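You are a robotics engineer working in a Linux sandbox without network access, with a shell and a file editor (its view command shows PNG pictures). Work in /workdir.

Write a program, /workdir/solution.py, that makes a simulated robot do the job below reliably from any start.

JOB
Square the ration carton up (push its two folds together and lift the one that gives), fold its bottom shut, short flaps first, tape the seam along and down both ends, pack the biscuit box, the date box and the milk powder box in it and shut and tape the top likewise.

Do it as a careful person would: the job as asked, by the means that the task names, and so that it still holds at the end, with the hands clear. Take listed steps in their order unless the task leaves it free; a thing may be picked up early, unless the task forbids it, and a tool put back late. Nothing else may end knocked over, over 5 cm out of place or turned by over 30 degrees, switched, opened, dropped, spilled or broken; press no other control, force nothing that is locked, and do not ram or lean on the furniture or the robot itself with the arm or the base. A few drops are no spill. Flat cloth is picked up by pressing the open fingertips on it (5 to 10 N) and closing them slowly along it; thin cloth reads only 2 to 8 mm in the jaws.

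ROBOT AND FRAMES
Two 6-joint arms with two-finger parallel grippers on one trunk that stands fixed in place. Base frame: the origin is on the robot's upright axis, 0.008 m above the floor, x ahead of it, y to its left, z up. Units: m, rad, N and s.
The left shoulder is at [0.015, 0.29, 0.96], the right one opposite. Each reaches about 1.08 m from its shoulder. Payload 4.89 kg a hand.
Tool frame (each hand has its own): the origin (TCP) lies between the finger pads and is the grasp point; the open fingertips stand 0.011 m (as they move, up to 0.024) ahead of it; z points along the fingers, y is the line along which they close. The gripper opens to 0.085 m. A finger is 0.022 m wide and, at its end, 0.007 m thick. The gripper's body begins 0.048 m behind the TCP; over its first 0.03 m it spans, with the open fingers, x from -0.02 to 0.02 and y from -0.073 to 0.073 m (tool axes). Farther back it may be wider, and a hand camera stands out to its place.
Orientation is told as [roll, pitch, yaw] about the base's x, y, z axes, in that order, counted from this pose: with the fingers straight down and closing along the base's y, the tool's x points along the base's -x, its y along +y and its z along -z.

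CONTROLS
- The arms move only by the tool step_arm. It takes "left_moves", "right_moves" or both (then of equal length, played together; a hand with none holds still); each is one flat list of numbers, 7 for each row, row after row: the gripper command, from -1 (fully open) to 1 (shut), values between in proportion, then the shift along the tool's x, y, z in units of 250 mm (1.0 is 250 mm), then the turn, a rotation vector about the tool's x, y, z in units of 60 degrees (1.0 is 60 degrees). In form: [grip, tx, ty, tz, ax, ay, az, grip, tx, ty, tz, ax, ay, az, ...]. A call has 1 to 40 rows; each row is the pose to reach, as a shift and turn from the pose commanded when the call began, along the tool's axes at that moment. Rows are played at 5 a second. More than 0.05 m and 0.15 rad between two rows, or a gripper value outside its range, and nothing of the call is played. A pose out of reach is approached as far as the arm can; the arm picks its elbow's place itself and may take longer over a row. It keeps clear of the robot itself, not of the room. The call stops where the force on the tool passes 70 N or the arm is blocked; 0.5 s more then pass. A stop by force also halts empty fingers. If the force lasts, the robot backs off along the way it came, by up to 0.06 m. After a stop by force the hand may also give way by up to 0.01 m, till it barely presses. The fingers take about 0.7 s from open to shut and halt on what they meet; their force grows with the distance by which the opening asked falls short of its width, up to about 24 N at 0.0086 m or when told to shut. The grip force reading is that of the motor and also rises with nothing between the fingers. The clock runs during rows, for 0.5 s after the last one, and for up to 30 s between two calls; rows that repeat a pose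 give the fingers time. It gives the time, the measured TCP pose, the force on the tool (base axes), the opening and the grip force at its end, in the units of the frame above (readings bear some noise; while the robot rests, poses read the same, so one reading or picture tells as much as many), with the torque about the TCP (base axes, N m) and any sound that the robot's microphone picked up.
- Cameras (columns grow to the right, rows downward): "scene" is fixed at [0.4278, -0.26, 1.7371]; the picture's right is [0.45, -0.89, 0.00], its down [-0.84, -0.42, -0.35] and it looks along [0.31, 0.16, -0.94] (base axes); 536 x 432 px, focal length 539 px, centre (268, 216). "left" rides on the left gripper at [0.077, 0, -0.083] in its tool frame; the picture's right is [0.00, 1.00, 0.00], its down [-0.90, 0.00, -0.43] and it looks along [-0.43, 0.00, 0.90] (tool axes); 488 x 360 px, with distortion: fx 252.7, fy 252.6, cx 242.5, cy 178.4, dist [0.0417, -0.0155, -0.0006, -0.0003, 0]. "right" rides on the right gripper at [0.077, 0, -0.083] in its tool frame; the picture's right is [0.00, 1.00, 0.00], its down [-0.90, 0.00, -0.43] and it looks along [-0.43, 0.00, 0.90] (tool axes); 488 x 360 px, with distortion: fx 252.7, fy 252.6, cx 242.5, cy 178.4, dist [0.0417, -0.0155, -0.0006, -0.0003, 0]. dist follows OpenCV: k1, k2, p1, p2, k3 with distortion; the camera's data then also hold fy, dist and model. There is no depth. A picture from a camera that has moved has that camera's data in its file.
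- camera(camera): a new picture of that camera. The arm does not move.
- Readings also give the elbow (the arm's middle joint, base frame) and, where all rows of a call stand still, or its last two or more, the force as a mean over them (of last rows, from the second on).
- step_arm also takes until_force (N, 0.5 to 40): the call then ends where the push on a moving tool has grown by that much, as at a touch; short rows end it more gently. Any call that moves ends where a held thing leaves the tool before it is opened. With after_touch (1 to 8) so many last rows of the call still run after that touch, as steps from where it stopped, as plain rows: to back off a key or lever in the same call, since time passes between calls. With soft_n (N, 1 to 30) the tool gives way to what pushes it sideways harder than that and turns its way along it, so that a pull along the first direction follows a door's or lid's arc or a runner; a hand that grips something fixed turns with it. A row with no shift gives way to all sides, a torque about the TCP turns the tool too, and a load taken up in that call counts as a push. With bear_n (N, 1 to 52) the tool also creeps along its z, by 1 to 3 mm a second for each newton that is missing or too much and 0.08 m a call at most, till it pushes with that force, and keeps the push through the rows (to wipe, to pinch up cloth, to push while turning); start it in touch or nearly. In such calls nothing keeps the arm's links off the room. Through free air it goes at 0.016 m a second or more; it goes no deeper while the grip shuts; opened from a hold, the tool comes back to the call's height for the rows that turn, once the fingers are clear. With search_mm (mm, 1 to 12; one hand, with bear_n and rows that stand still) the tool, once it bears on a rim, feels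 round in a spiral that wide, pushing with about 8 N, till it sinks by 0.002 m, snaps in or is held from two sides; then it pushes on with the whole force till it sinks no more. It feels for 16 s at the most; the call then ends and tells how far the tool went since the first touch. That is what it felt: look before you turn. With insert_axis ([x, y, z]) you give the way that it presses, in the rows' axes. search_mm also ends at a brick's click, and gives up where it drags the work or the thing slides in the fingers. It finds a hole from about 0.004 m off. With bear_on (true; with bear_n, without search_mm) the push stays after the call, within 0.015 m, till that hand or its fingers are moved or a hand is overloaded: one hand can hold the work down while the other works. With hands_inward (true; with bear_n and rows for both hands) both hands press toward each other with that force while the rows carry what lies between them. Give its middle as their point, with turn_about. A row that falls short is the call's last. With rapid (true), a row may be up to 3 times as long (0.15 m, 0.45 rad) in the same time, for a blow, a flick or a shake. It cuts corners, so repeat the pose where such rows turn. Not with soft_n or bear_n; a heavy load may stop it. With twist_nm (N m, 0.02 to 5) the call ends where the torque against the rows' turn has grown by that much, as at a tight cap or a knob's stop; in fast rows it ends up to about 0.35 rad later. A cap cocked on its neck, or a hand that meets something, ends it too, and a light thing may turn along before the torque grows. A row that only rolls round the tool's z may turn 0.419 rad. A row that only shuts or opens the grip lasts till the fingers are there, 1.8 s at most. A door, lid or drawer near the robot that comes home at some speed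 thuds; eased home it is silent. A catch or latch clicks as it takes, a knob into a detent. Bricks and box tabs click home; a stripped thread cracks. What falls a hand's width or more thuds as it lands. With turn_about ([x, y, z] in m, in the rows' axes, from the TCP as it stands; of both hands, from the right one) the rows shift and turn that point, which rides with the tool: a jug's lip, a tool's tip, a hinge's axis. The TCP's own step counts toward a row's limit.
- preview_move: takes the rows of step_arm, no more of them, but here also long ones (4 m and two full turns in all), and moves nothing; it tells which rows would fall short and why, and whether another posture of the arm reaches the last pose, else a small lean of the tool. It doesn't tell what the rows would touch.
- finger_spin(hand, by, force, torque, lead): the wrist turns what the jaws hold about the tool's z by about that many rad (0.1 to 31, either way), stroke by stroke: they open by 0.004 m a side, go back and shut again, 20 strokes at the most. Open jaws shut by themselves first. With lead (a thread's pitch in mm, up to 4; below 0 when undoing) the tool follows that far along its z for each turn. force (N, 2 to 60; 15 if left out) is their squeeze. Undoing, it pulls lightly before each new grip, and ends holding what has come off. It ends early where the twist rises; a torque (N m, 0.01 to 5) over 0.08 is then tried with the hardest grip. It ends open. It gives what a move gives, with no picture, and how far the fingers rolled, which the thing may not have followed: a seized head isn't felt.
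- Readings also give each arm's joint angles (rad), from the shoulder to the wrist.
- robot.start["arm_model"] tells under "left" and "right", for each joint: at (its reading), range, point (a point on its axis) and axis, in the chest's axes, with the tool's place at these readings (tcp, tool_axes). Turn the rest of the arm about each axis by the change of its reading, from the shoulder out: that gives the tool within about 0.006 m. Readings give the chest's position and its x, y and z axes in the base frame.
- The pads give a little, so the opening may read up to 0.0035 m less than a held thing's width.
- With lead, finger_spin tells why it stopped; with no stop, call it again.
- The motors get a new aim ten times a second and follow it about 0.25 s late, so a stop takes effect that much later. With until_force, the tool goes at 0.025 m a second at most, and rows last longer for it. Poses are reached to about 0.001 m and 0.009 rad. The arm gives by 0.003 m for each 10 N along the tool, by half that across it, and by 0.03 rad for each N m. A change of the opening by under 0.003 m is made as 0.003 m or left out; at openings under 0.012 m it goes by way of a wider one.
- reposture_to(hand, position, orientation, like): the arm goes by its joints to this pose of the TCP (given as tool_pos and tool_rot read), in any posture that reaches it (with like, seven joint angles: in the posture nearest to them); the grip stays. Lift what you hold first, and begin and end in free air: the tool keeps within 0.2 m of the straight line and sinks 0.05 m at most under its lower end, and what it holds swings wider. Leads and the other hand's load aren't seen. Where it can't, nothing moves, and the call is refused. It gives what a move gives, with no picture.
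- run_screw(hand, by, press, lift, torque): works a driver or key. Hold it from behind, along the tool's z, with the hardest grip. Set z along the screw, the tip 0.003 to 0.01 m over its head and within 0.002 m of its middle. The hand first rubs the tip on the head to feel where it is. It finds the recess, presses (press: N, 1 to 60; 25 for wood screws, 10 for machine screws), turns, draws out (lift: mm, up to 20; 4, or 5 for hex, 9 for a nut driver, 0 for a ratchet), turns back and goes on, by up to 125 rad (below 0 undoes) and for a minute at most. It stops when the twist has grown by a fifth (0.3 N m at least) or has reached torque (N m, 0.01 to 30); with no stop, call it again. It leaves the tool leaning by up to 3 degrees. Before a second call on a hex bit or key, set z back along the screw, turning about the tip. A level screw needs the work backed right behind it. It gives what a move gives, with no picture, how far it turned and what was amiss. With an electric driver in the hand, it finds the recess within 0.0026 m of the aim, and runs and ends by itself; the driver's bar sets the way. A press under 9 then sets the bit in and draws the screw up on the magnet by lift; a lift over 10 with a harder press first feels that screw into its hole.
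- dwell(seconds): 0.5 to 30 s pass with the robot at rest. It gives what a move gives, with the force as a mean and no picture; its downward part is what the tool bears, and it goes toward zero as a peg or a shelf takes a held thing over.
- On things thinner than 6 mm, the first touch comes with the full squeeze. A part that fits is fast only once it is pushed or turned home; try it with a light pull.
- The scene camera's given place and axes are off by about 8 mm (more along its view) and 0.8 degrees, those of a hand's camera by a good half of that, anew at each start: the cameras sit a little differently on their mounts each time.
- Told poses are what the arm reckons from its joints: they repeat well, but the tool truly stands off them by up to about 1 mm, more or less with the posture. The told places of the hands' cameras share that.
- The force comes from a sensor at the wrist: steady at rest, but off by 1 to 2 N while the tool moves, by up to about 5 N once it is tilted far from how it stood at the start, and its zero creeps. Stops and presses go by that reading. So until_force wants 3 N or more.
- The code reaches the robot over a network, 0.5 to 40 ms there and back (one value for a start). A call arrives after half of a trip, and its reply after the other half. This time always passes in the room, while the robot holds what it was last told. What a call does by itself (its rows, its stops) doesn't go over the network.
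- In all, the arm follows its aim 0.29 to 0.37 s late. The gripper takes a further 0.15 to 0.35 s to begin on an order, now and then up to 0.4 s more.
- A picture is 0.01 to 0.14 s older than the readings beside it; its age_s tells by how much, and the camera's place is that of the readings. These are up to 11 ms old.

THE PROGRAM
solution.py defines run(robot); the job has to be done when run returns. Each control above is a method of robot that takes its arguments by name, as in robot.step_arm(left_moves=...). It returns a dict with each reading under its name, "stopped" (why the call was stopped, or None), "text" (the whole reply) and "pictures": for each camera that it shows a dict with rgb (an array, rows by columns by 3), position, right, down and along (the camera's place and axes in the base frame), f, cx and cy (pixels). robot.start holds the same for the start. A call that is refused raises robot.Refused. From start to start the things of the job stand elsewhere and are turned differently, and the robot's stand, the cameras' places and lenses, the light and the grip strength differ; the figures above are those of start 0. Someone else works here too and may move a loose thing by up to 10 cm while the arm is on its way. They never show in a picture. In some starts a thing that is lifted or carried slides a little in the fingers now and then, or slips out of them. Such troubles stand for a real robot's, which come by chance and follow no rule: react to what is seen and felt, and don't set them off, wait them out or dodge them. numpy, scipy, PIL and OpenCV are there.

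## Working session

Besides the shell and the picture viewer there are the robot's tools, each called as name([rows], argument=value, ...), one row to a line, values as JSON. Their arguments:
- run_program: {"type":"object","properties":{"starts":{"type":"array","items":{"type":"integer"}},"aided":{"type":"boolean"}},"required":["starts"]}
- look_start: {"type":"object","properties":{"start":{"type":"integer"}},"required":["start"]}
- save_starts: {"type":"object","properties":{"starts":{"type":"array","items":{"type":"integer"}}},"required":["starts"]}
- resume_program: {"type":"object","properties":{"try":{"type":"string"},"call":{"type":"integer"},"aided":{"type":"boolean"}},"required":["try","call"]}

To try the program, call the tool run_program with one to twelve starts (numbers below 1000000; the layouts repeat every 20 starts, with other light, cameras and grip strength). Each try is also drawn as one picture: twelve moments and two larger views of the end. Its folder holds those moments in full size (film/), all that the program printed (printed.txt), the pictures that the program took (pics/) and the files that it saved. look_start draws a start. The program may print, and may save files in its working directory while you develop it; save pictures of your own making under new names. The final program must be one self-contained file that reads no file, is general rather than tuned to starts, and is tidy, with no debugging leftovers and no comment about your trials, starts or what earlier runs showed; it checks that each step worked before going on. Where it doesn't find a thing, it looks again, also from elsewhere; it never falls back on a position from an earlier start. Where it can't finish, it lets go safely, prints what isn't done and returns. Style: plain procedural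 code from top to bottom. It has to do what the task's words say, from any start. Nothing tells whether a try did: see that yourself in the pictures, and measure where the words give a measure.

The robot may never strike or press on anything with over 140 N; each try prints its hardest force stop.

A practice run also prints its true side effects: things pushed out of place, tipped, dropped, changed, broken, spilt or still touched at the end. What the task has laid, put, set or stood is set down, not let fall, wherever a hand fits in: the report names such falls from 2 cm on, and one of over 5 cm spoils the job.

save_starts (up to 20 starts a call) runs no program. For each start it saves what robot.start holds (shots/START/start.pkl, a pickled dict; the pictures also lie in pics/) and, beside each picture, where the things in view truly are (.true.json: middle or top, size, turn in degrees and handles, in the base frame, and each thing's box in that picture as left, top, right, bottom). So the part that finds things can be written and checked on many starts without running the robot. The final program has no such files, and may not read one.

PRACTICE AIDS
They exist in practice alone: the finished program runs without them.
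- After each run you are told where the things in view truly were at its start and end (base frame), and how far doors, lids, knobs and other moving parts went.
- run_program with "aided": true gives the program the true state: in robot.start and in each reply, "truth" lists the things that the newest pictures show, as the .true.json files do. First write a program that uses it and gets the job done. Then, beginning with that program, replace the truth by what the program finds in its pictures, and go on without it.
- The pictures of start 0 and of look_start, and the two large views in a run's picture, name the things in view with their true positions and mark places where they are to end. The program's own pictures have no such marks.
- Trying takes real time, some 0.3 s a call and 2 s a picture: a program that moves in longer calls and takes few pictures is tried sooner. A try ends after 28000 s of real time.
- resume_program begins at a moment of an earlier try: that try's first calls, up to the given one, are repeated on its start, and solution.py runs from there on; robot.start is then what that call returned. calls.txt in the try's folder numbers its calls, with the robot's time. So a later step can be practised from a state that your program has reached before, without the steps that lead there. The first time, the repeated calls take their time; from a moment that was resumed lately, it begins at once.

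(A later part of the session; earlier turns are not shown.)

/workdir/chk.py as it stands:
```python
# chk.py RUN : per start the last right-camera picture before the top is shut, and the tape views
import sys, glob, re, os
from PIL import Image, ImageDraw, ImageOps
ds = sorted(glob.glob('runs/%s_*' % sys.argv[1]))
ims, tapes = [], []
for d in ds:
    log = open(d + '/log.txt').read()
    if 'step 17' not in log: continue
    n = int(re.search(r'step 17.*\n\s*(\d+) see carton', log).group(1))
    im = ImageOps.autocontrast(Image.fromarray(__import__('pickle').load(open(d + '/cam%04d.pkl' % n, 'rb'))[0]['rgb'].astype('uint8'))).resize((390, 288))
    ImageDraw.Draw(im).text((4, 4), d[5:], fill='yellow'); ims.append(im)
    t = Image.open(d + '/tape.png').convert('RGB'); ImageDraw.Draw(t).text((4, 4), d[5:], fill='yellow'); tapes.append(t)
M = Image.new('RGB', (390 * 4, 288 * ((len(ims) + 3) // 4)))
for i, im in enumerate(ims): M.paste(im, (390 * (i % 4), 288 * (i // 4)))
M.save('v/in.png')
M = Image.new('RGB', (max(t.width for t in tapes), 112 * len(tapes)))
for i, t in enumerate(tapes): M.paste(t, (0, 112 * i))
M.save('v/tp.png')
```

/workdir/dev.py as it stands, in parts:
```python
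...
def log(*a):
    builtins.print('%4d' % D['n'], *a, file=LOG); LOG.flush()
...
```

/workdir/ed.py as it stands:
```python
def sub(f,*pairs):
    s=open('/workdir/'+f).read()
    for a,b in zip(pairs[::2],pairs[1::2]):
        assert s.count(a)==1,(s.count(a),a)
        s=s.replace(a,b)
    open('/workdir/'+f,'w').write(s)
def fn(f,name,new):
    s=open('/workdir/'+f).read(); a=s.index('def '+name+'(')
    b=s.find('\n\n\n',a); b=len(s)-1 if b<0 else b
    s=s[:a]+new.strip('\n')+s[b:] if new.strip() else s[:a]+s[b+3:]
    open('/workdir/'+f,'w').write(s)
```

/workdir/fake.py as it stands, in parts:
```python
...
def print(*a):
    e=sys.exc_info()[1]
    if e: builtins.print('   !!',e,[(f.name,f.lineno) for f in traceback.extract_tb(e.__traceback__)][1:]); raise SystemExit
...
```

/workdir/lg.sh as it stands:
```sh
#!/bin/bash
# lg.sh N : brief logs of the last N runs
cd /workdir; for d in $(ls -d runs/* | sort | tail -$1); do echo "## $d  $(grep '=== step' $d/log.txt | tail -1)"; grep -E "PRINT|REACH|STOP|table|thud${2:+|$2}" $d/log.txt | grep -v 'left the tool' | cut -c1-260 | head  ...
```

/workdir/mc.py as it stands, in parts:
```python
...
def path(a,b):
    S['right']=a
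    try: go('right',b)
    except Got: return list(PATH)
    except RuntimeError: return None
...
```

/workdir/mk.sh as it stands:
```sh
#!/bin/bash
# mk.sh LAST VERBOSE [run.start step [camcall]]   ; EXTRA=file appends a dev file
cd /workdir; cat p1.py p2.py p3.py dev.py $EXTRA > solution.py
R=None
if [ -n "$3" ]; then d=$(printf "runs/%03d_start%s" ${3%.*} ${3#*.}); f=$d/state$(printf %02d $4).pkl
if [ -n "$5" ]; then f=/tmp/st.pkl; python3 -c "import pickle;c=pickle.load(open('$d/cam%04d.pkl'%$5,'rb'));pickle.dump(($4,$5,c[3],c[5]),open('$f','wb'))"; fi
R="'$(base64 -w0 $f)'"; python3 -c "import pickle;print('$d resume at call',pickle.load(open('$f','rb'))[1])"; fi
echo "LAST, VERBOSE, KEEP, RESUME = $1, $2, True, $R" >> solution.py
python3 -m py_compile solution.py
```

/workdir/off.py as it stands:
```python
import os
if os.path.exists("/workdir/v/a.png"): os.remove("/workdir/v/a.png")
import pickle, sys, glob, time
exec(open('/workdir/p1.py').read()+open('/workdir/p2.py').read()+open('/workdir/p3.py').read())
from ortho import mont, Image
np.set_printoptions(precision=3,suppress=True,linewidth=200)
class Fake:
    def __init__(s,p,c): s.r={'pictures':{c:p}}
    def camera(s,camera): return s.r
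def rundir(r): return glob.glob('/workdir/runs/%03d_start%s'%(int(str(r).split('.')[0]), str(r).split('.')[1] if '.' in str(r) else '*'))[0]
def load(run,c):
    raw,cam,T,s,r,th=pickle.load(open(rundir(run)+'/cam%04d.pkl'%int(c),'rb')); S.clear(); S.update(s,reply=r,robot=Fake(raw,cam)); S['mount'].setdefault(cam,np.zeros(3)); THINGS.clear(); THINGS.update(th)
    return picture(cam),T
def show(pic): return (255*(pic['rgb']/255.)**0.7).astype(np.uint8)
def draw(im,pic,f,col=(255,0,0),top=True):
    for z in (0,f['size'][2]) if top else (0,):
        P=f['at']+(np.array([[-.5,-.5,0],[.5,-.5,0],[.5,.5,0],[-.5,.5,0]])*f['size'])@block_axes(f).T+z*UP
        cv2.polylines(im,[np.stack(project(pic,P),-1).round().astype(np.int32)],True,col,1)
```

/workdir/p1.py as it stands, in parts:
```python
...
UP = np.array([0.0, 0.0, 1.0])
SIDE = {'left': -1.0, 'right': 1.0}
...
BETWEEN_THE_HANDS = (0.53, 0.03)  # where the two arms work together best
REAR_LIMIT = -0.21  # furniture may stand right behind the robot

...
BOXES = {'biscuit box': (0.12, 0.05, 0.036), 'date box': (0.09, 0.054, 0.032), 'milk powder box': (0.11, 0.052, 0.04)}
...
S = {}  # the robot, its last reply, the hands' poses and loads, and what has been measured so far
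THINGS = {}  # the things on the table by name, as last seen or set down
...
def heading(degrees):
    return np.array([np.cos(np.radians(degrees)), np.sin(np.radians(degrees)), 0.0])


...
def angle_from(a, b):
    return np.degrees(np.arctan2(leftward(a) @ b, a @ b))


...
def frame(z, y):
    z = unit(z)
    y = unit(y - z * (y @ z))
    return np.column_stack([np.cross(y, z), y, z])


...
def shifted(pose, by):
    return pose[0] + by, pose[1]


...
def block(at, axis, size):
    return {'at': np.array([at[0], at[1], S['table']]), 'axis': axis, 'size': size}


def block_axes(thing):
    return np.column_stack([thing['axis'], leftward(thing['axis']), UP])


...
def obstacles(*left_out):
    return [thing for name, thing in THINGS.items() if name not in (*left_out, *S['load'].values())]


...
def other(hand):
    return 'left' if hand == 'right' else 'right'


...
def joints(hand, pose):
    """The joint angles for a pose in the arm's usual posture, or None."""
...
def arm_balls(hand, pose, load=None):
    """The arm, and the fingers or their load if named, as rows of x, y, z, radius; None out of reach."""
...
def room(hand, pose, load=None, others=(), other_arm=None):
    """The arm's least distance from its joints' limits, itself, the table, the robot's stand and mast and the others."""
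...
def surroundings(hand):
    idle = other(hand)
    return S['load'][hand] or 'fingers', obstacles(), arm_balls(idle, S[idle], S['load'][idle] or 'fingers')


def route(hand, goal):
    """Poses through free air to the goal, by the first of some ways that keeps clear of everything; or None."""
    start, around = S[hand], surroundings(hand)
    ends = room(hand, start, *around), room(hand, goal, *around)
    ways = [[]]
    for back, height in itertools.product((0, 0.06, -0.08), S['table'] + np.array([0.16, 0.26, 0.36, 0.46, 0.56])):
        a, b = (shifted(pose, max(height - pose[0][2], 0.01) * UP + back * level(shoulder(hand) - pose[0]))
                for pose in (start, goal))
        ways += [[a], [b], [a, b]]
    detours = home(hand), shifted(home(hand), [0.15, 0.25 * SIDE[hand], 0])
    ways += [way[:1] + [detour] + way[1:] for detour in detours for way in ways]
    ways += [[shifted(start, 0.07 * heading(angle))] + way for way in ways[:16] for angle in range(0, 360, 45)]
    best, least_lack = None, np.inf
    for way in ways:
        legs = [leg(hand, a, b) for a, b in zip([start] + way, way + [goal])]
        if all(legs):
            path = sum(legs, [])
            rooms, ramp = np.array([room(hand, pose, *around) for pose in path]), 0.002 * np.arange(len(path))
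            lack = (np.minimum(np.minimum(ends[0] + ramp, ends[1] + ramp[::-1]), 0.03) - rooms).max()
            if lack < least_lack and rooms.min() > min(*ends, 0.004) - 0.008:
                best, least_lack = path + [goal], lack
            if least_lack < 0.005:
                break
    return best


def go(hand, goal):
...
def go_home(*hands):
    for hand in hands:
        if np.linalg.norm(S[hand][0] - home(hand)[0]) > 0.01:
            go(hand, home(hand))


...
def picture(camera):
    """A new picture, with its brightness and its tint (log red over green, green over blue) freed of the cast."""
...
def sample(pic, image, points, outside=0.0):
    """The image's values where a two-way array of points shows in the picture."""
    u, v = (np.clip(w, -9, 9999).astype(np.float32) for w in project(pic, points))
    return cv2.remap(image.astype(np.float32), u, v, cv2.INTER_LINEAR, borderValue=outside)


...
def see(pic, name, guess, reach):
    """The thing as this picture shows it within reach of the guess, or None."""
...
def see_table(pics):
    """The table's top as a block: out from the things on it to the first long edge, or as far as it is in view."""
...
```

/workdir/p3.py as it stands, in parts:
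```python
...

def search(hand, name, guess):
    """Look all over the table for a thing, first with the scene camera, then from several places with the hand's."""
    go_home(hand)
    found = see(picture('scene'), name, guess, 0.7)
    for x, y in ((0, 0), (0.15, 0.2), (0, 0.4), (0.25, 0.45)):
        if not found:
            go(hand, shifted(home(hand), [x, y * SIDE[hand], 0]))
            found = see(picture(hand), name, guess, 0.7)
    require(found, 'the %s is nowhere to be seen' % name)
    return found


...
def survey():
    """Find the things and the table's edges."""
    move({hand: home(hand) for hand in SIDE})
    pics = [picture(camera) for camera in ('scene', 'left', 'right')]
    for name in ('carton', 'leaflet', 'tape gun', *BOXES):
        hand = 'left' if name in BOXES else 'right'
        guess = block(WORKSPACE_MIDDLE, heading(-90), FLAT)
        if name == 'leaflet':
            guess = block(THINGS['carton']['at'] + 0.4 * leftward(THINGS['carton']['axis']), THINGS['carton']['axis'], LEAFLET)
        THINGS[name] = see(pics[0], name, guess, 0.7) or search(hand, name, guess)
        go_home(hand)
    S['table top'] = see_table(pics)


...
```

```bash
cd /workdir && python3 chk.py 079 && ./lg.sh 10 | cut -c1-200; for s in 61 67; do echo "## $s"; grep -B12 -A8 "PRINT Try" runs/079_start$s/log.txt | cut -c1-170; done; echo; head -16 runs/079_start67/log.txt
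```

```text
## runs/079_start61   715 === step 19 put_gun_back t=1511
   0 === step 0 feel_table t=0
  35 table 0.7337 [] {'scene': array([-8.4,  4.7,  0. ]), 'left': array([-1.4,  0.4, -0.4]), 'right': array([-0.5, -0.1, -0.1])}
  73 PRINT Trying again, since the fingers missed the biscuit box [('park_box', 1160), ('pick_box', 1125)] [[-0.2, -0.2, 0.3], [-0.3, -0.3, 0.0]]
 734 PRINT The carton is packed and taped.  
## runs/079_start67   657 === step 19 put_gun_back t=1396
   0 === step 0 feel_table t=0
  33 table 0.7489 [] {'scene': array([-12.4, -11.6,   0. ]), 'left': array([ 0.1, -3.6,  0. ]), 'right': array([1.7, 3.1, 0.5])}
  49 PRINT Trying again, since the biscuit box seems to have been moved [('park_box', 1160), ('pick_box', 1115), ('confirm', 948)] [[0.0, 0.3, 0.3], [0.5, 0.3, 0.5]]
 690 PRINT The carton is packed and taped.  
## runs/079_start68   675 === step 19 put_gun_back t=1421
   0 === step 0 feel_table t=0
  39 table 0.7410 [] {'scene': array([-6. ,  6.1,  0. ]), 'left': array([-3.2,  0.1, -1. ]), 'right': array([2. , 1. , 0.6])}
 691 PRINT The carton is packed and taped.  
## runs/079_start79   729 === step 19 put_gun_back t=1530
   0 === step 0 feel_table t=0
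  35 table 0.7450 [] {'scene': array([-8.3,  2.4,  0. ]), 'left': array([-0.3, -6.2, -0.1]), 'right': array([1.7, 2.8, 0.5])}
  85 PRINT Trying again, since the biscuit box slipped out of the fingers [('park_box', 1160), ('set_box_aside', 1155), ('set_box_down', 1130), ('go', 409), ('play', 301)] [[-0.2, -0.1, 0.3], [-0.6, -
 514 PRINT Trying again, since the date box slipped out of the fingers [('pack', 1621), ('pick_box', 1123), ('nudge', 319), ('move', 314), ('play', 301)] [[-0.2, 0.4, 1.5], [-1.4, -0.5, 0.3]]
 747 PRINT The carton is packed and taped.  
## runs/079_start80   733 === step 19 put_gun_back t=1655
   0 === step 0 feel_table t=0
  36 table 0.7360 [] {'scene': array([-12.2, -14.8,   0. ]), 'left': array([-1.3,  1.8, -0.4]), 'right': array([-1.1, -6.7, -0.3])}
 293 PRINT Trying again, since the tape gun has shifted in the fingers [('tape_seam', 1573), ('lay_tape', 1778), ('lay_tape', 1554), ('roll_gun', 1536), ('check_hold', 1230), ('require', 248)] [[-2.2,
 751 PRINT The carton is packed and taped.  
## runs/079_start81   649 === step 19 put_gun_back t=1386
   0 === step 0 feel_table t=0
  34 table 0.7430 [] {'scene': array([ 20. , -11.7,   0. ]), 'left': array([-1.4, -0.9, -0.4]), 'right': array([3.8, 2.6, 1.2])}
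 665 PRINT The carton is packed and taped.  
## runs/079_start82   673 === step 19 put_gun_back t=1409
   0 === step 0 feel_table t=0
  42 table 0.7324 [] {'scene': array([0., 0., 0.]), 'left': array([-3.6,  0.3, -1.1]), 'right': array([0.3, 4.3, 0.1])}
 689 PRINT The carton is packed and taped.  
## runs/079_start83   664 === step 19 put_gun_back t=1420
   0 === step 0 feel_table t=0
  36 table 0.7372 [] {'scene': array([-17. ,  -6.2,   0. ]), 'left': array([3.9, 0.8, 1.2]), 'right': array([2.8, 8.1, 0.8])}
  56 PRINT Trying again, since the milk powder box slipped out of the fingers [('park_box', 1160), ('pick_box', 1123), ('nudge', 319), ('move', 314), ('play', 301)] [[0.6, -0.4, -0.1], [-0.2, 0.0, 0.2
 340    ['heard: thud'] [-0.4, -1.1, 0.1]
 340 PRINT Trying again, since the tape gun slipped out of the fingers [('put_gun_back', 1279), ('set_gun_down', 1258), ('go', 409), ('play', 301)] [[0.5, -2.0, -0.7], [-0.4, -1.1, 0.1]]
 680 PRINT The carton is packed and taped.  
## runs/079_start84   752 === step 19 put_gun_back t=1616
   0 === step 0 feel_table t=0
  87 table 0.7466 [] {'scene': array([0., 0., 0.]), 'left': array([-0.4,  0.4, -0.1]), 'right': array([-4. ,  0. , -1.2])}
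 767 PRINT The carton is packed and taped.  
## runs/079_start85   674 === step 19 put_gun_back t=1441
   0 === step 0 feel_table t=0
  37 table 0.7434 [] {'scene': array([-21.4,   2.2,   0. ]), 'left': array([-1.8, -0.8, -0.6]), 'right': array([-0.3,  0.7, -0.1])}
 689 PRINT The carton is packed and taped.  
## 61
  49 see milk powder box [ 0.622 -0.035]  -72 h0.040 fit 0.83  tilt None
  51 see milk powder box [ 0.622 -0.035]  -72 h0.040 fit 0.84  tilt None
  54 grip {'left': np.float64(0.048999999999999995)} [(0.0514, 6.6)]
  59 grip {'left': np.float64(0.061)} [(0.0612, 0.1)]
  63 see biscuit box [0.395 0.052]  -140 h0.036 fit 0.84  tilt None
  65 see biscuit box [0.396 0.053]  40 h0.036 fit 0.84  tilt None
  68 grip {'left': np.float64(0.047)} [(0.0473, 0.1)]
  69 grip {'left': np.float64(0.044)} [(0.0441, 0.1)]
  70 grip {'left': np.float64(0.040999999999999995)} [(0.0409, 0.1)]
  71 grip {'left': np.float64(0.03799999999999999)} [(0.0381, 0.1)]
  72 grip {'left': np.float64(0.03499999999999999)} [(0.0347, 0.1)]
  73 grip {'left': np.float64(0.03199999999999999)} [(0.0318, 0.0)]
  73 PRINT Trying again, since the fingers missed the biscuit box [('park_box', 1160), ('pick_box', 1125)] [[-0.2, -0.2, 0.3], [-0.3, -0.3, 0.0]]
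  75 grip {'left': 0.043800000000000006} [(0.0441, 0.0)]
  82 see biscuit box [0.471 0.089]  40 h0.036 fit 0.84  tilt None
  84 see biscuit box [0.47  0.089]  38 h0.036 fit 0.84  tilt None
  86 see biscuit box [0.47 0.09]  39 h0.036 fit 0.84  tilt None
  89 grip {'left': np.float64(0.047)} [(0.0493, 6.2)]
  95 grip {'left': np.float64(0.059)} [(0.0588, 0.0)]
  98 see date box [ 0.401 -0.075]  -158 h0.032 fit 0.84  tilt None
 100 see date box [ 0.4   -0.074]  23 h0.032 fit 0.84  tilt None
## 67
  37 === step 4 choose_sites t=97
  39 see tape gun [ 0.487 -0.475] heel0 -8 h0.058 fit 0.84  tilt None
  41 see carton [ 0.48  -0.159]  -84 h0.008 fit 0.69  
  41 site [ 0.52  -0.099] -94 off 0.107 margin 0.026
  41 site [0.53 0.01] 160 off 0.020 margin 0.026
  41 === step 5 square_up t=110
  43 see carton [ 0.481 -0.155]  -84 h0.008 fit 0.71  
  45 see biscuit box [0.525 0.202]  -42 h0.036 fit 0.80  tilt None
  45 see date box [0.802 0.122]  -160 h0.032 fit 0.82  tilt None
  45 see milk powder box [0.686 0.088]  -88 h0.040 fit 0.71  tilt None
  47 see biscuit box [0.526 0.203]  -42 h0.036 fit 0.82  tilt None
  49 see biscuit box [0.462 0.15 ]  -42 h0.036 fit 0.82  tilt None
  49 PRINT Trying again, since the biscuit box seems to have been moved [('park_box', 1160), ('pick_box', 1115), ('confirm', 948)] [[0.0, 0.3, 0.3], [0.5, 0.3, 0.5]]
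  53 see biscuit box [0.454 0.145]  -42 h0.036 fit 0.58  tilt None
  56 see biscuit box [0.454 0.146]  -41 h0.036 fit 0.83  tilt None
  58 see biscuit box [0.454 0.144]  -41 h0.036 fit 0.83  tilt None
  61 grip {'left': np.float64(0.047)} [(0.0483, 9.8)]
  66 grip {'left': np.float64(0.059)} [(0.0591, 0.1)]
  69 see milk powder box [0.685 0.09 ]  -88 h0.040 fit 0.83  tilt None
  71 see milk powder box [0.684 0.088]  -88 h0.040 fit 0.83  tilt None
  74 grip {'left': np.float64(0.048999999999999995)} [(0.0513, 7.7)]

   0 === step 0 feel_table t=0
   4 see carton [ 0.487 -0.147]  -84 h0.008 fit 0.79  
   4 see leaflet [ 0.826 -0.227]  -112 h0.265 fit 0.88  tilt None
   4 see tape gun [ 0.492 -0.474] heel0 -9 h0.058 fit 0.83  tilt None
   4 see biscuit box [0.54  0.215]  -43 h0.036 fit 0.79  tilt None
   4 see date box [0.82  0.133]  -159 h0.032 fit 0.82  tilt None
   4 see milk powder box [0.703 0.098]  -88 h0.040 fit 0.72  tilt None
  12 see carton [ 0.487 -0.147]  -84 h0.008 fit 0.79  
  12 see leaflet [ 0.826 -0.227]  -112 h0.265 fit 0.87  tilt None
  12 see tape gun [ 0.492 -0.475] heel0 -10 h0.058 fit 0.83  tilt None
  12 see biscuit box [0.54  0.215]  -43 h0.036 fit 0.79  tilt None
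  12 see date box [0.82  0.133]  -160 h0.032 fit 0.82  tilt None
  12 see milk powder box [0.7   0.099]  -91 h0.040 fit 0.74  tilt None
  12 === step 1 calibrate t=26
  14 see biscuit box [0.522 0.205]  -42 h0.036 fit 0.83  tilt None
  16 see biscuit box [0.529 0.201]  -42 h0.036 fit 0.83  tilt None
```

View /workdir/v/tp.png

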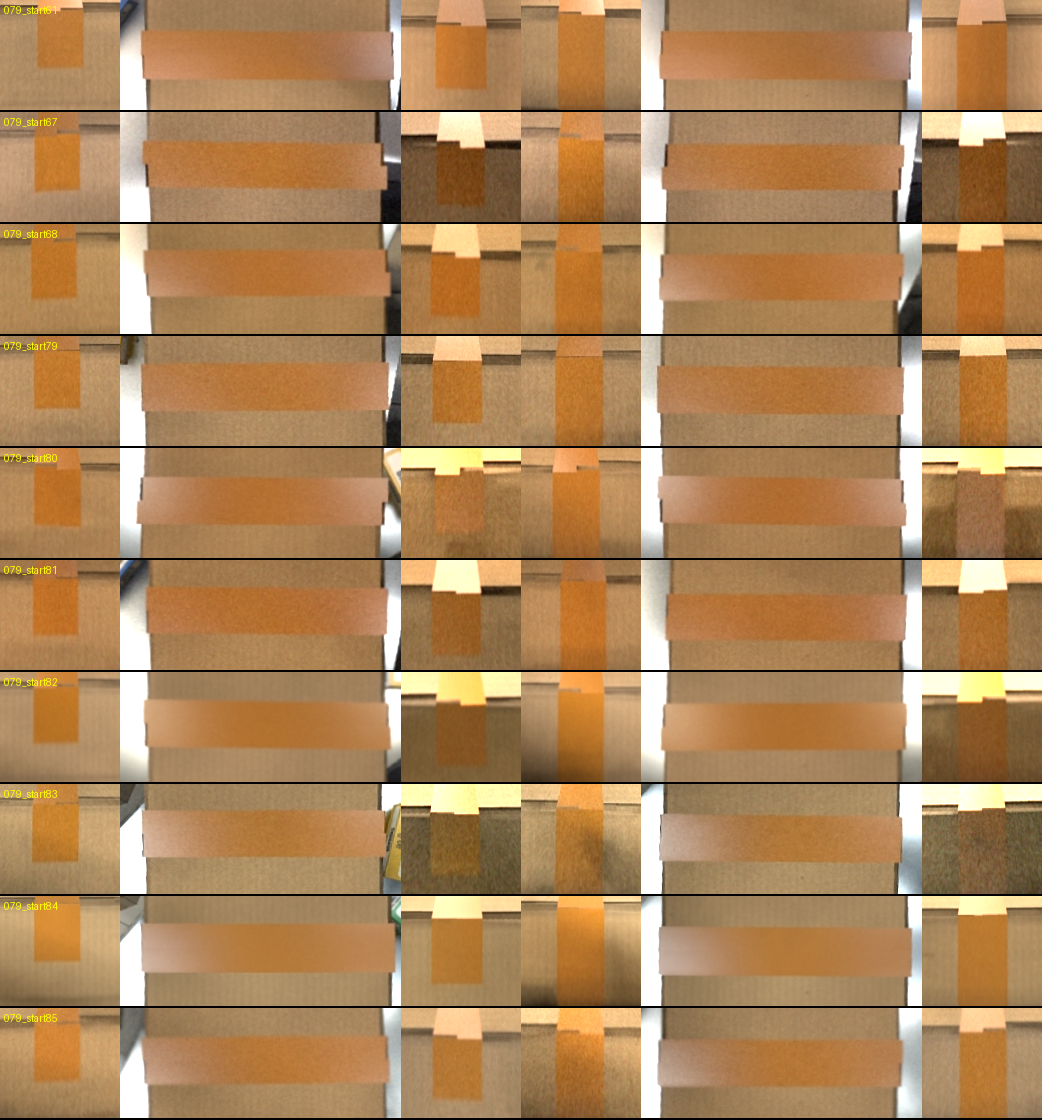

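```bash
cd /workdir && sed -n '1,/step 5/p' runs/079_start84/log.txt | cut -c1-110 | sed 's/tilt None//' | head -70; echo; sed -n '1,/step 4/p' runs/079_start82/log.txt | cut -c1-110 | sed 's/tilt None//' | tail -26; cat vp.py; python3 vp.py 1 79.84:2 79.82:2
```

```text
   0 === step 0 feel_table t=0
   4 see carton None  
   5 see carton None  
   7 see carton None  
   9 see carton None  
  11 see carton [ 0.346 -0.124]  -84 h0.008 fit 0.49  
  12 see leaflet None  
  13 see leaflet None  
  15 see leaflet [ 0.788 -0.172]  -84 h0.265 fit 0.53  
  15 see tape gun None  
  16 see tape gun None  
  18 see tape gun [ 0.47  -0.532] heel0 16 h0.058 fit 0.82  
  18 see biscuit box None  
  19 see biscuit box None  
  21 see biscuit box [0.469 0.183]  -144 h0.036 fit 0.39  
  21 see date box None  
  22 see date box None  
  24 see date box [0.516 0.056]  -175 h0.032 fit 0.81  
  24 see milk powder box None  
  25 see milk powder box None  
  27 see milk powder box None  
  29 see milk powder box [0.626 0.172]  -29 h0.040 fit 0.74  
  39 see carton None  
  40 see carton None  
  42 see carton None  
  44 see carton None  
  46 see carton [ 0.346 -0.124]  -84 h0.008 fit 0.49  
  47 see leaflet None  
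  48 see leaflet None  
  50 see leaflet [ 0.788 -0.172]  -84 h0.265 fit 0.53  
  50 see tape gun None  
  51 see tape gun None  
  53 see tape gun [ 0.47  -0.532] heel0 16 h0.058 fit 0.82  
  53 see biscuit box None  
  54 see biscuit box None  
  56 see biscuit box [0.47  0.183]  -143 h0.036 fit 0.37  
  56 see date box None  
  57 see date box None  
  59 see date box [0.516 0.056]  -176 h0.032 fit 0.81  
  59 see milk powder box None  
  60 see milk powder box None  
  62 see milk powder box None  
  64 see milk powder box [0.627 0.173]  -29 h0.040 fit 0.74  
  65 === step 1 calibrate t=92
  67 see date box [0.517 0.055]  -174 h0.032 fit 0.83  
  70 see date box [0.518 0.055]  -174 h0.032 fit 0.83  
  72 see date box [0.518 0.054]  -174 h0.032 fit 0.83  
  74 see date box [0.518 0.055]  -176 h0.032 fit 0.83  
  77 see date box None  
  77 === step 2 calibrate t=124
  79 see date box [0.52 0.05]  -174 h0.032 fit 0.84  
  81 see date box [0.516 0.057]  -174 h0.032 fit 0.84  
  83 see date box [0.522 0.051]  -174 h0.032 fit 0.84  
  85 see date box [0.516 0.057]  -174 h0.032 fit 0.84  
  87 see date box None  
  87 table 0.7466 [] {'scene': array([0., 0., 0.]), 'left': array([-0.4,  0.4, -0.1]), 'right': array([-4. ,  
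  87 === step 3 survey t=158
  91 see carton None  
  92 see carton None  
  94 see carton None  
  96 see carton None  
  98 see carton [ 0.35  -0.123]  -84 h0.008 fit 0.49  
  99 see leaflet None  
 100 see leaflet None  
 102 see leaflet [ 0.783 -0.178]  -84 h0.265 fit 0.54  
 102 see tape gun None  
 103 see tape gun None  
 105 see tape gun [ 0.472 -0.532] heel0 16 h0.058 fit 0.83  
 105 see biscuit box None  
 106 see biscuit box None  

  20 see biscuit box [0.449 0.017]  -21 h0.036 fit 0.63  
  20 see date box [0.533 0.103]  -42 h0.032 fit 0.74  
  20 see milk powder box [0.656 0.168]  -8 h0.040 fit 0.73  
  20 === step 1 calibrate t=35
  22 see biscuit box [0.456 0.023]  -17 h0.036 fit 0.83  
  24 see biscuit box [0.458 0.021]  -17 h0.036 fit 0.83  
  26 see biscuit box [0.453 0.016]  -17 h0.036 fit 0.83  
  28 see biscuit box [0.458 0.021]  -17 h0.036 fit 0.83  
  30 see biscuit box None  
  30 === step 2 calibrate t=66
  33 see biscuit box [0.459 0.019]  -17 h0.036 fit 0.83  
  35 see biscuit box [0.453 0.016]  -18 h0.036 fit 0.82  
  37 see biscuit box [0.458 0.022]  -18 h0.036 fit 0.82  
  39 see biscuit box [0.453 0.016]  -18 h0.036 fit 0.82  
  42 see biscuit box None  
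  42 table 0.7324 [] {'scene': array([0., 0., 0.]), 'left': array([-3.6,  0.3, -1.1]), 'right': array([0.3, 4.
  42 === step 3 survey t=101
  46 see carton [ 0.695 -0.211]  -68 h0.008 fit 0.73  
  46 see leaflet [1.009 0.052]  -62 h0.265 fit 0.86  
  46 see tape gun [ 0.925 -0.387] heel0 23 h0.058 fit 0.84  
  46 see biscuit box None  
  47 see biscuit box None  
  49 see biscuit box [0.455 0.012]  -23 h0.036 fit 0.59  
  49 see date box [0.539 0.104]  -42 h0.032 fit 0.74  
  49 see milk powder box [0.665 0.17 ]  -8 h0.040 fit 0.73  
  49 === step 4 choose_sites t=105
# vp.py scale run:call ... : raw pictures
from off import *
ims=[Image.fromarray(show(load(*c.split(':'))[0])) for c in sys.argv[2:]]
mont(ims,'v/a.png',min(len(ims),3),float(sys.argv[1]),sys.argv[2:])
```

View /workdir/v/a.png

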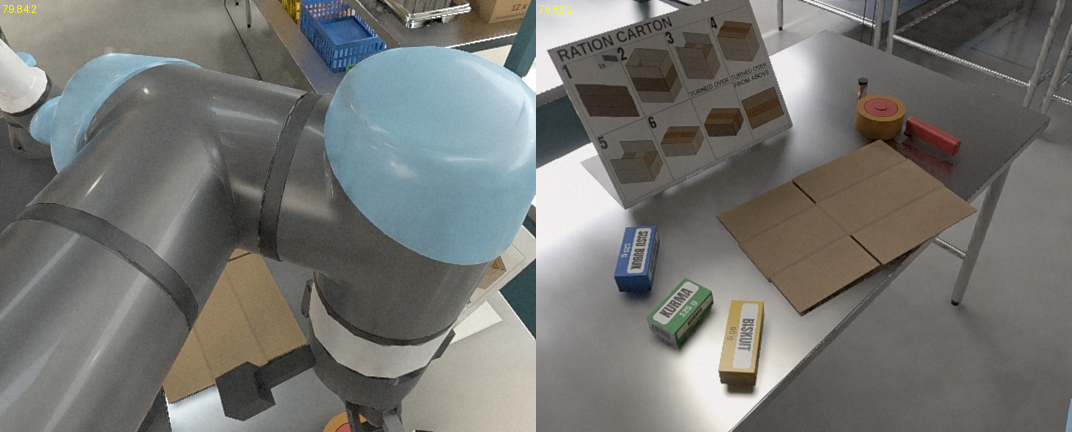

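```bash
cd /workdir && cat off.py | head -30; cat > t33.py <<'EOF'
from off import *
import glob, re, pickle
R = []
for d in sorted(glob.glob('runs/*')):
    r = int(d[5:8])
    if r not in (50, 52, 56, 64, 66, 70, 78, 79): continue
    try: st = pickle.load(open(d + '/state%02d.pkl' % (5 if r == 79 else 6), 'rb'))
    except Exception: continue
    T = st[3]; row = {}
    for f in sorted(glob.glob(d + '/cam*.pkl')):
        if int(f[-8:-4]) > st[1]: break
        pic, cam = pickle.load(open(f, 'rb'))[:2]; pic = dict(pic)
        if cam == 'scene': row['pos'] = np.round(pic['position'], 2)
        logs = np.log(cv2.GaussianBlur(pic['rgb'].astype(np.float32), (0, 0), 0.8) + 8)
        tint = logs[..., :2] - logs[..., 1:] - st[2]['cast'][cam]
        for n, w in zip(BOXES, ((0, 1), (-0.8, 0.6), (-0.6, -0.8))):
            t = T[n]; g = np.stack(np.meshgrid(np.linspace(-.5, .5, 40), np.linspace(-.5, .5, 20), [1.0]), -1)[:, :, 0] * t['size']
            P = t['at'] + g @ block_axes(t).T
            if sample(pic, np.ones(tint.shape[:2]), P).min() < 0.99: continue
            v = sample(pic, tint, P).reshape(-1, 2); k = v @ w
            m = np.median(v[k > np.percentile(k, 70)], axis=0)
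            if (cam, n) not in row or m @ w > row[cam, n] @ w: row[cam, n] = m
    R.append((d[5:], row))
pickle.dump(R, open('v/tints.pkl', 'wb'))
for n, w in zip(BOXES, ((0, 1), (-0.8, 0.6), (-0.6, -0.8))):
    for cam in ('scene', 'left', 'right'):
        L = sorted([(float(r[cam, n] @ w), d, r[cam, n]) for d, r in R if (cam, n) in r], key=lambda x: x[0])
        L = [l for l in L if l[0] > 0.15]
        print(n, cam, len(L), ' '.join('%s(%.2f,%.2f)' % (d[9:], *m) for _, d, m in L[:6]), 'median (%.2f,%.2f)' % tuple(L[len(L) // 2][2]))
P = {}
for d, r in R: P.setdefault(int(d[9:]) % 20, []).append(r['pos'])
for k in sorted(P): print(k, *P[k])
EOF
python3 t33.py
```

```text
import os
if os.path.exists("/workdir/v/a.png"): os.remove("/workdir/v/a.png")
import pickle, sys, glob, time
exec(open('/workdir/p1.py').read()+open('/workdir/p2.py').read()+open('/workdir/p3.py').read())
from ortho import mont, Image
np.set_printoptions(precision=3,suppress=True,linewidth=200)
class Fake:
    def __init__(s,p,c): s.r={'pictures':{c:p}}
    def camera(s,camera): return s.r
def rundir(r): return glob.glob('/workdir/runs/%03d_start%s'%(int(str(r).split('.')[0]), str(r).split('.')[1] if '.' in str(r) else '*'))[0]
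def load(run,c):
    raw,cam,T,s,r,th=pickle.load(open(rundir(run)+'/cam%04d.pkl'%int(c),'rb')); S.clear(); S.update(s,reply=r,robot=Fake(raw,cam)); S['mount'].setdefault(cam,np.zeros(3)); THINGS.clear(); THINGS.update(th)
    return picture(cam),T
def show(pic): return (255*(pic['rgb']/255.)**0.7).astype(np.uint8)
def draw(im,pic,f,col=(255,0,0),top=True):
    for z in (0,f['size'][2]) if top else (0,):
        P=f['at']+(np.array([[-.5,-.5,0],[.5,-.5,0],[.5,.5,0],[-.5,.5,0]])*f['size'])@block_axes(f).T+z*UP
        cv2.polylines(im,[np.stack(project(pic,P),-1).round().astype(np.int32)],True,col,1)
biscuit box scene 65 75(0.11,0.25) 70(0.12,0.26) 63(0.13,0.31) 82(0.12,0.38) 81(0.18,0.45) 55(0.14,0.50) median (0.20,1.16)
biscuit box left 62 25(0.13,0.47) 45(0.14,0.52) 39(0.14,0.57) 84(0.17,0.64) 64(0.18,0.68) 81(0.20,0.72) median (0.24,1.46)
biscuit box right 65 70(0.09,0.20) 50(0.12,0.26) 10(0.11,0.27) 53(0.20,0.81) 64(0.20,0.83) 13(0.20,0.84) median (0.21,1.56)
date box scene 65 10(-0.12,0.10) 63(-0.28,0.12) 81(-0.27,0.23) 55(-0.32,0.24) 85(-0.30,0.26) 40(-0.30,0.26) median (-0.64,0.46)
date box left 64 70(-0.16,0.11) 50(-0.22,0.19) 6(-0.32,0.19) 10(-0.31,0.23) 66(-0.39,0.27) 69(-0.56,0.39) median (-0.92,0.66)
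date box right 59 46(-0.29,0.12) 6(-0.30,0.15) 51(-0.27,0.22) 63(-0.31,0.15) 49(-0.30,0.23) 66(-0.33,0.25) median (-0.73,0.48)
milk powder box scene 65 42(-0.14,-0.23) 63(-0.15,-0.24) 75(-0.12,-0.28) 10(-0.20,-0.28) 98(-0.19,-0.36) 56(-0.22,-0.35) median (-0.35,-0.46)
milk powder box left 58 71(-0.07,-0.15) 98(-0.05,-0.20) 63(-0.14,-0.24) 52(-0.16,-0.24) 47(-0.15,-0.30) 79(-0.17,-0.29) median (-0.46,-0.49)
milk powder box right 21 71(-0.20,-0.28) 80(-0.25,-0.40) 75(-0.26,-0.43) 77(-0.27,-0.42) 15(-0.30,-0.44) 76(-0.37,-0.42) median (-0.43,-0.51)
0 [ 0.52 -0.42  1.74] [ 0.49 -0.23  1.77] [ 0.43 -0.25  1.75] [ 0.35 -0.13  1.73]
1 [ 0.2  -0.    1.73] [ 0.18 -0.01  1.71] [0.24 0.49 1.37] [ 0.32 -0.03  1.74] [ 0.14 -0.22  2.11]
2 [ 0.42 -0.15  1.7 ] [ 0.22 -0.34  2.  ] [ 0.37 -0.26  1.68] [0.03 0.04 1.41]
3 [ 0.23 -0.24  1.74] [ 0.35 -0.27  1.77] [0.15 0.35 1.56] [ 0.22 -0.02  1.74]
4 [ 0.15 -0.11  1.81] [ 0.31 -0.69  1.54] [0.21 0.09 1.8 ] [ 0.32 -0.65  1.58]
5 [0.15 0.06 1.7 ] [0.15 0.05 1.71] [0.19 0.03 1.73] [0.24 0.13 1.72]
6 [0.5  0.06 1.71] [ 0.89 -1.45  1.75] [ 0.49 -0.02  1.73]
7 [0.41 0.13 1.75] [0.37 0.02 1.75] [0.31 0.09 1.73]
8 [ 0.28 -0.1   1.78] [ 0.29 -0.06  1.78] [0.1  0.1  2.06] [ 0.19 -0.11  1.75]
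9 [0.45 0.04 1.74] [ 0.47 -0.03  1.75] [ 0.47 -0.09  1.72]
10 [ 0.39 -0.16  1.75] [ 0.36 -0.23  1.75] [0.16 0.14 2.04]
11 [0.54 0.12 1.76] [0.53 0.06 1.77]
12 [ 0.09 -0.09  2.07] [ 0.24 -0.1   1.71] [ 0.18 -0.21  2.05]
13 [ 0.04 -0.04  2.08] [ 0.07 -0.02  1.72] [ 0.17 -0.02  1.75]
14 [ 0.3  -0.3   1.75] [ 0.3  -0.28  1.73] [ 0.27 -0.11  1.72]
15 [ 0.2  -0.04  1.75] [ 0.29 -0.79  1.44] [0.02 0.21 1.6 ]
16 [ 0.28 -0.04  1.78] [ 0.18 -0.06  1.77]
17 [0.35 0.07 1.75] [0.08 0.02 2.04] [ 0.29 -0.09  1.74]
18 [ 0.17 -0.89  1.69] [ 0.29 -0.02  1.77] [0.3  0.29 1.74] [0.29 0.21 1.74]
19 [ 0.31 -0.27  1.75] [ 0.18 -0.05  1.73] [0.35 0.02 1.77]
```

```bash
cd /workdir && cat > t34.py <<'EOF'
from off import *
P = {}
for d in sorted(glob.glob('runs/*')):
    r = int(d[5:8])
    if r not in (56, 64, 66, 70, 78, 79): continue
    try: st = pickle.load(open(d + '/state%02d.pkl' % (5 if r == 79 else 6), 'rb'))
    except Exception: continue
    t = st[2]['table top']; c = (t['at'] - [0.6, -0.15, 0]) @ block_axes(t); L, W, _ = t['size']
    P.setdefault(int(d[14:]) % 20, []).append('%s:%.0f L%.2f R%.2f F%.2f B%.2f' % (d[14:], angle_from(heading(0), t['axis']), L / 2 - c[0], L / 2 + c[0], W / 2 - c[1], W / 2 + c[1]))
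for k in sorted(P): print(k, ' | '.join(P[k]).replace('0.', '.'))
EOF
python3 t34.py; python3 vp.py 0.6 64.44:2 66.55:2 56.38:2 64.46:2 70.41:2 78.63:2
```

```text
0 20:-49 L.45 R.79 F.14 B.55 | 40:-49 L.44 R.80 F.13 B.55 | 60:-49 L.45 R.89 F.13 B.55 | 80:-48 L.44 R.82 F.14 B.55
1 21:-102 L.38 R.87 F.28 B.35 | 41:-101 L.38 R.89 F.28 B.36 | 61:-101 L.38 R.88 F.32 B.37 | 81:-102 L.37 R.87 F.28 B.35
2 42:-55 L.55 R.70 F.10 B.55 | 62:-56 L.55 R.71 F.10 B.55 | 82:-57 L.56 R.68 F.10 B.57
3 43:-79 L.53 R.97 F.30 B.37 | 63:-78 L.53 R.72 F.30 B.36 | 83:-78 L.53 R.97 F.30 B.36
4 44:-87 L.62 R.68 F.39 B.30 | 64:-90 L.57 R.68 F.37 B.30 | 84:-90 L.57 R.69 F.64 B.30
5 25:-86 L.60 R.66 F.34 B.32 | 45:-83 L.59 R.66 F.34 B.33 | 65:-85 L.59 R.66 F.34 B.33 | 85:-85 L.60 R.66 F.34 B.33
6 46:-60 L.55 R.72 F.14 B.56 | 66:-105 L.61 R.64 F.11 B.56
7 27:-104 L.56 R.70 F.29 B.35 | 47:-103 L.55 R.70 F.28 B.35 | 67:-104 L.56 R.69 F.28 B.35
8 28:-85 L.54 R1.04 F.23 B.35 | 48:-85 L.53 R.72 F.22 B.36 | 68:-85 L.53 R1.04 F.22 B.34
9 49:-81 L.54 R.71 F.17 B.49 | 69:-80 L.54 R.97 F.16 B.49
10 50:-79 L.53 R.74 F.19 B.45 | 70:-79 L.52 R.73 F.19 B.46
11 51:-122 L.60 R.65 F.11 B.55 | 71:-121 L.60 R.66 F.11 B.56
12 52:-78 L.51 R.97 F.31 B.36 | 72:-78 L.51 R.96 F.31 B.36
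13 53:-94 L.50 R.75 F.33 B.26 | 73:-95 L.50 R.75 F.34 B.26
14 54:-86 L.51 R.74 F.31 B.36 | 74:-85 L.51 R.74 F.30 B.36
15 55:-79 L.58 R.68 F.27 B.32 | 75:-79 L.58 R.67 F.27 B.34
16 56:-83 L.54 R.71 F.36 B.32 | 76:-85 L.54 R.71 F.37 B.32
17 37:-96 L.48 R.78 F.34 B.33 | 57:-95 L.48 R.78 F.33 B.34 | 77:-96 L.48 R.78 F.34 B.34
18 38:-91 L.65 R.60 F.31 B.38 | 58:-90 L.65 R.60 F.31 B.36 | 78:-88 L.65 R.60 F.31 B.37 | 98:-89 L.65 R.60 F.31 B.38
19 39:-97 L.48 R.78 F.30 B.38 | 59:-97 L.47 R.79 F.30 B.37 | 79:-98 L.48 R.78 F.30 B.37
```

View /workdir/v/a.png

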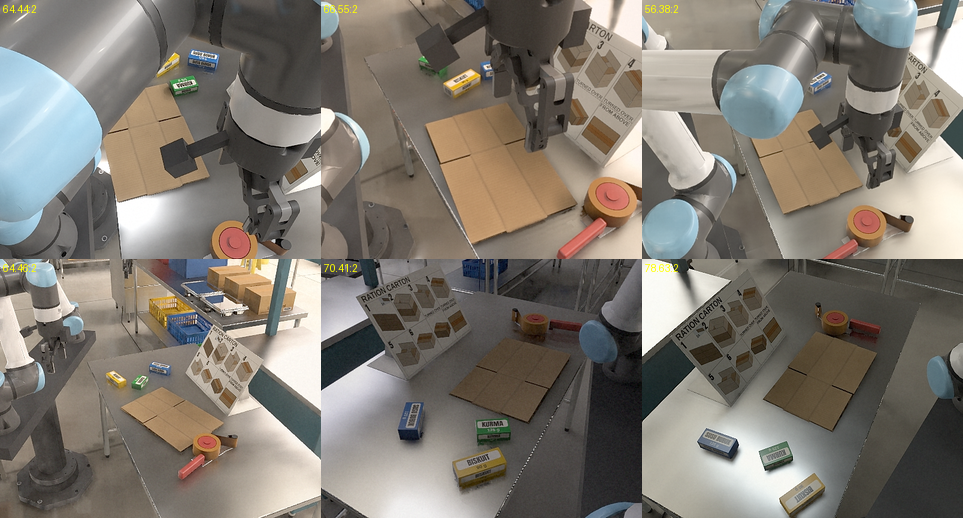

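```bash
cd /workdir && for i in 1 2 3; do cp p$i.py p$i.bak3; done && cat > e.py <<'EOF'
from ed import *
fn('p1.py', 'home', '''
def home(hand, ahead=0.0, inward=0.0):
    """The hand high over its own side of the table, or shifted from there."""
    return np.array([0.42 + ahead, -0.05 - (0.5 - inward) * SIDE[hand], 1.2]), frame(-UP, heading(90))
''')
sub('p1.py', "home(hand), shifted(home(hand), [0.15, 0.25 * SIDE[hand], 0])", "home(hand), home(hand, 0.15, 0.25)",
"REAR_LIMIT =", "OVER_NEAR_EDGE = (-0.1, 0.33)  # from a hand's home, ahead and inward, to where it sees the table's near edge\nREAR_LIMIT =")
fn('p3.py', 'search', '''
def search(hand, name, guess):
    """Look all over the table for a thing, with the hand in several places: the arm may hide it from the scene camera."""
    for place in ((0, 0), (0.15, 0.2), (0, 0.4), (0.25, 0.45), OVER_NEAR_EDGE):
        go(hand, home(hand, *place))
        found = see(picture('scene'), name, guess, 0.7) or see(picture(hand), name, guess, 0.7)
        if found:
            return found
    raise RuntimeError('the %s is nowhere to be seen' % name)
''')
sub('p3.py', '''    S['table top'] = see_table(pics)
''', '''    go('right', home('right', *OVER_NEAR_EDGE))
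    S['table top'] = see_table([*pics, picture('right')])
    go_home('right')
''')
EOF
python3 e.py && cat > x_spot.py <<'EOF'

_places_near, _clearances = places_near, clearances
def places_near(thing, *a):
    if 'forced' not in D:
        D['forced'] = 1
        n = ('date box', 'carton', 'milk powder box')[int(abs(THINGS['carton']['at'][0]) * 1e4) % 3]; log('FORCED onto', n)
        return [dict(block(THINGS[n]['at'], thing['axis'], thing['size']), forced=1)] + _places_near(thing, *a)
    return _places_near(thing, *a)
def clearances(thing, *a, **k):
    return [1.0] if 'forced' in thing else _clearances(thing, *a, **k)
EOF
python3 - <<'EOF'
import sys; sys.path.insert(0,'/workdir')
from off import *
load('79.84', 98)
for h in SIDE: print(h, room(h, home(h, *OVER_NEAR_EDGE), 'fingers', obstacles(), arm_balls(other(h), home(other(h)), 'fingers')), joints(h, home(h, *OVER_NEAR_EDGE)))
EOF
EXTRA=x_spot.py ./mk.sh 3 1
```

```text
left 0.050027715507176766 [ 0.512 -0.266  1.652  1.386  1.571  0.512]
right 0.007476159357879646 [ 0.235 -0.438  1.759  1.32   1.571  0.235]
```

```bash
cd /workdir && sed -i 's/OVER_NEAR_EDGE = (-0.1, 0.33)/OVER_NEAR_EDGE = (-0.1, 0.48)/' p1.py && python3 - <<'EOF'
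import sys; sys.path.insert(0,'/workdir')
from off import *
load('79.84', 98)
for h in SIDE:
    S['left'], S['right'] = home('left'), home('right')
    p = route(h, home(h, *OVER_NEAR_EDGE))
    print(h, np.array([room(h, q, *surroundings(h)) for q in p]), joints(h, home(h, *OVER_NEAR_EDGE)))
EOF
```

```text
left [0.085 0.081 0.075 0.071 0.068 0.068 0.064 0.058 0.054 0.052 0.052 0.054 0.057 0.061 0.067 0.073 0.08  0.085 0.085 0.085 0.085 0.085 0.085 0.085] [0.786 0.034 1.39  1.424 1.571 0.786]
right [0.085 0.085 0.085 0.085 0.082 0.073 0.066 0.059 0.054 0.051 0.049 0.048 0.044 0.039 0.035 0.034 0.034 0.035 0.039 0.043 0.048 0.054 0.061 0.069 0.076 0.076] [ 0.619 -0.17   1.579  1.409  1.571  0.619]
```

```bash
cd /workdir && EXTRA=x_spot.py ./mk.sh 3 1
```

```text
(no output)
```

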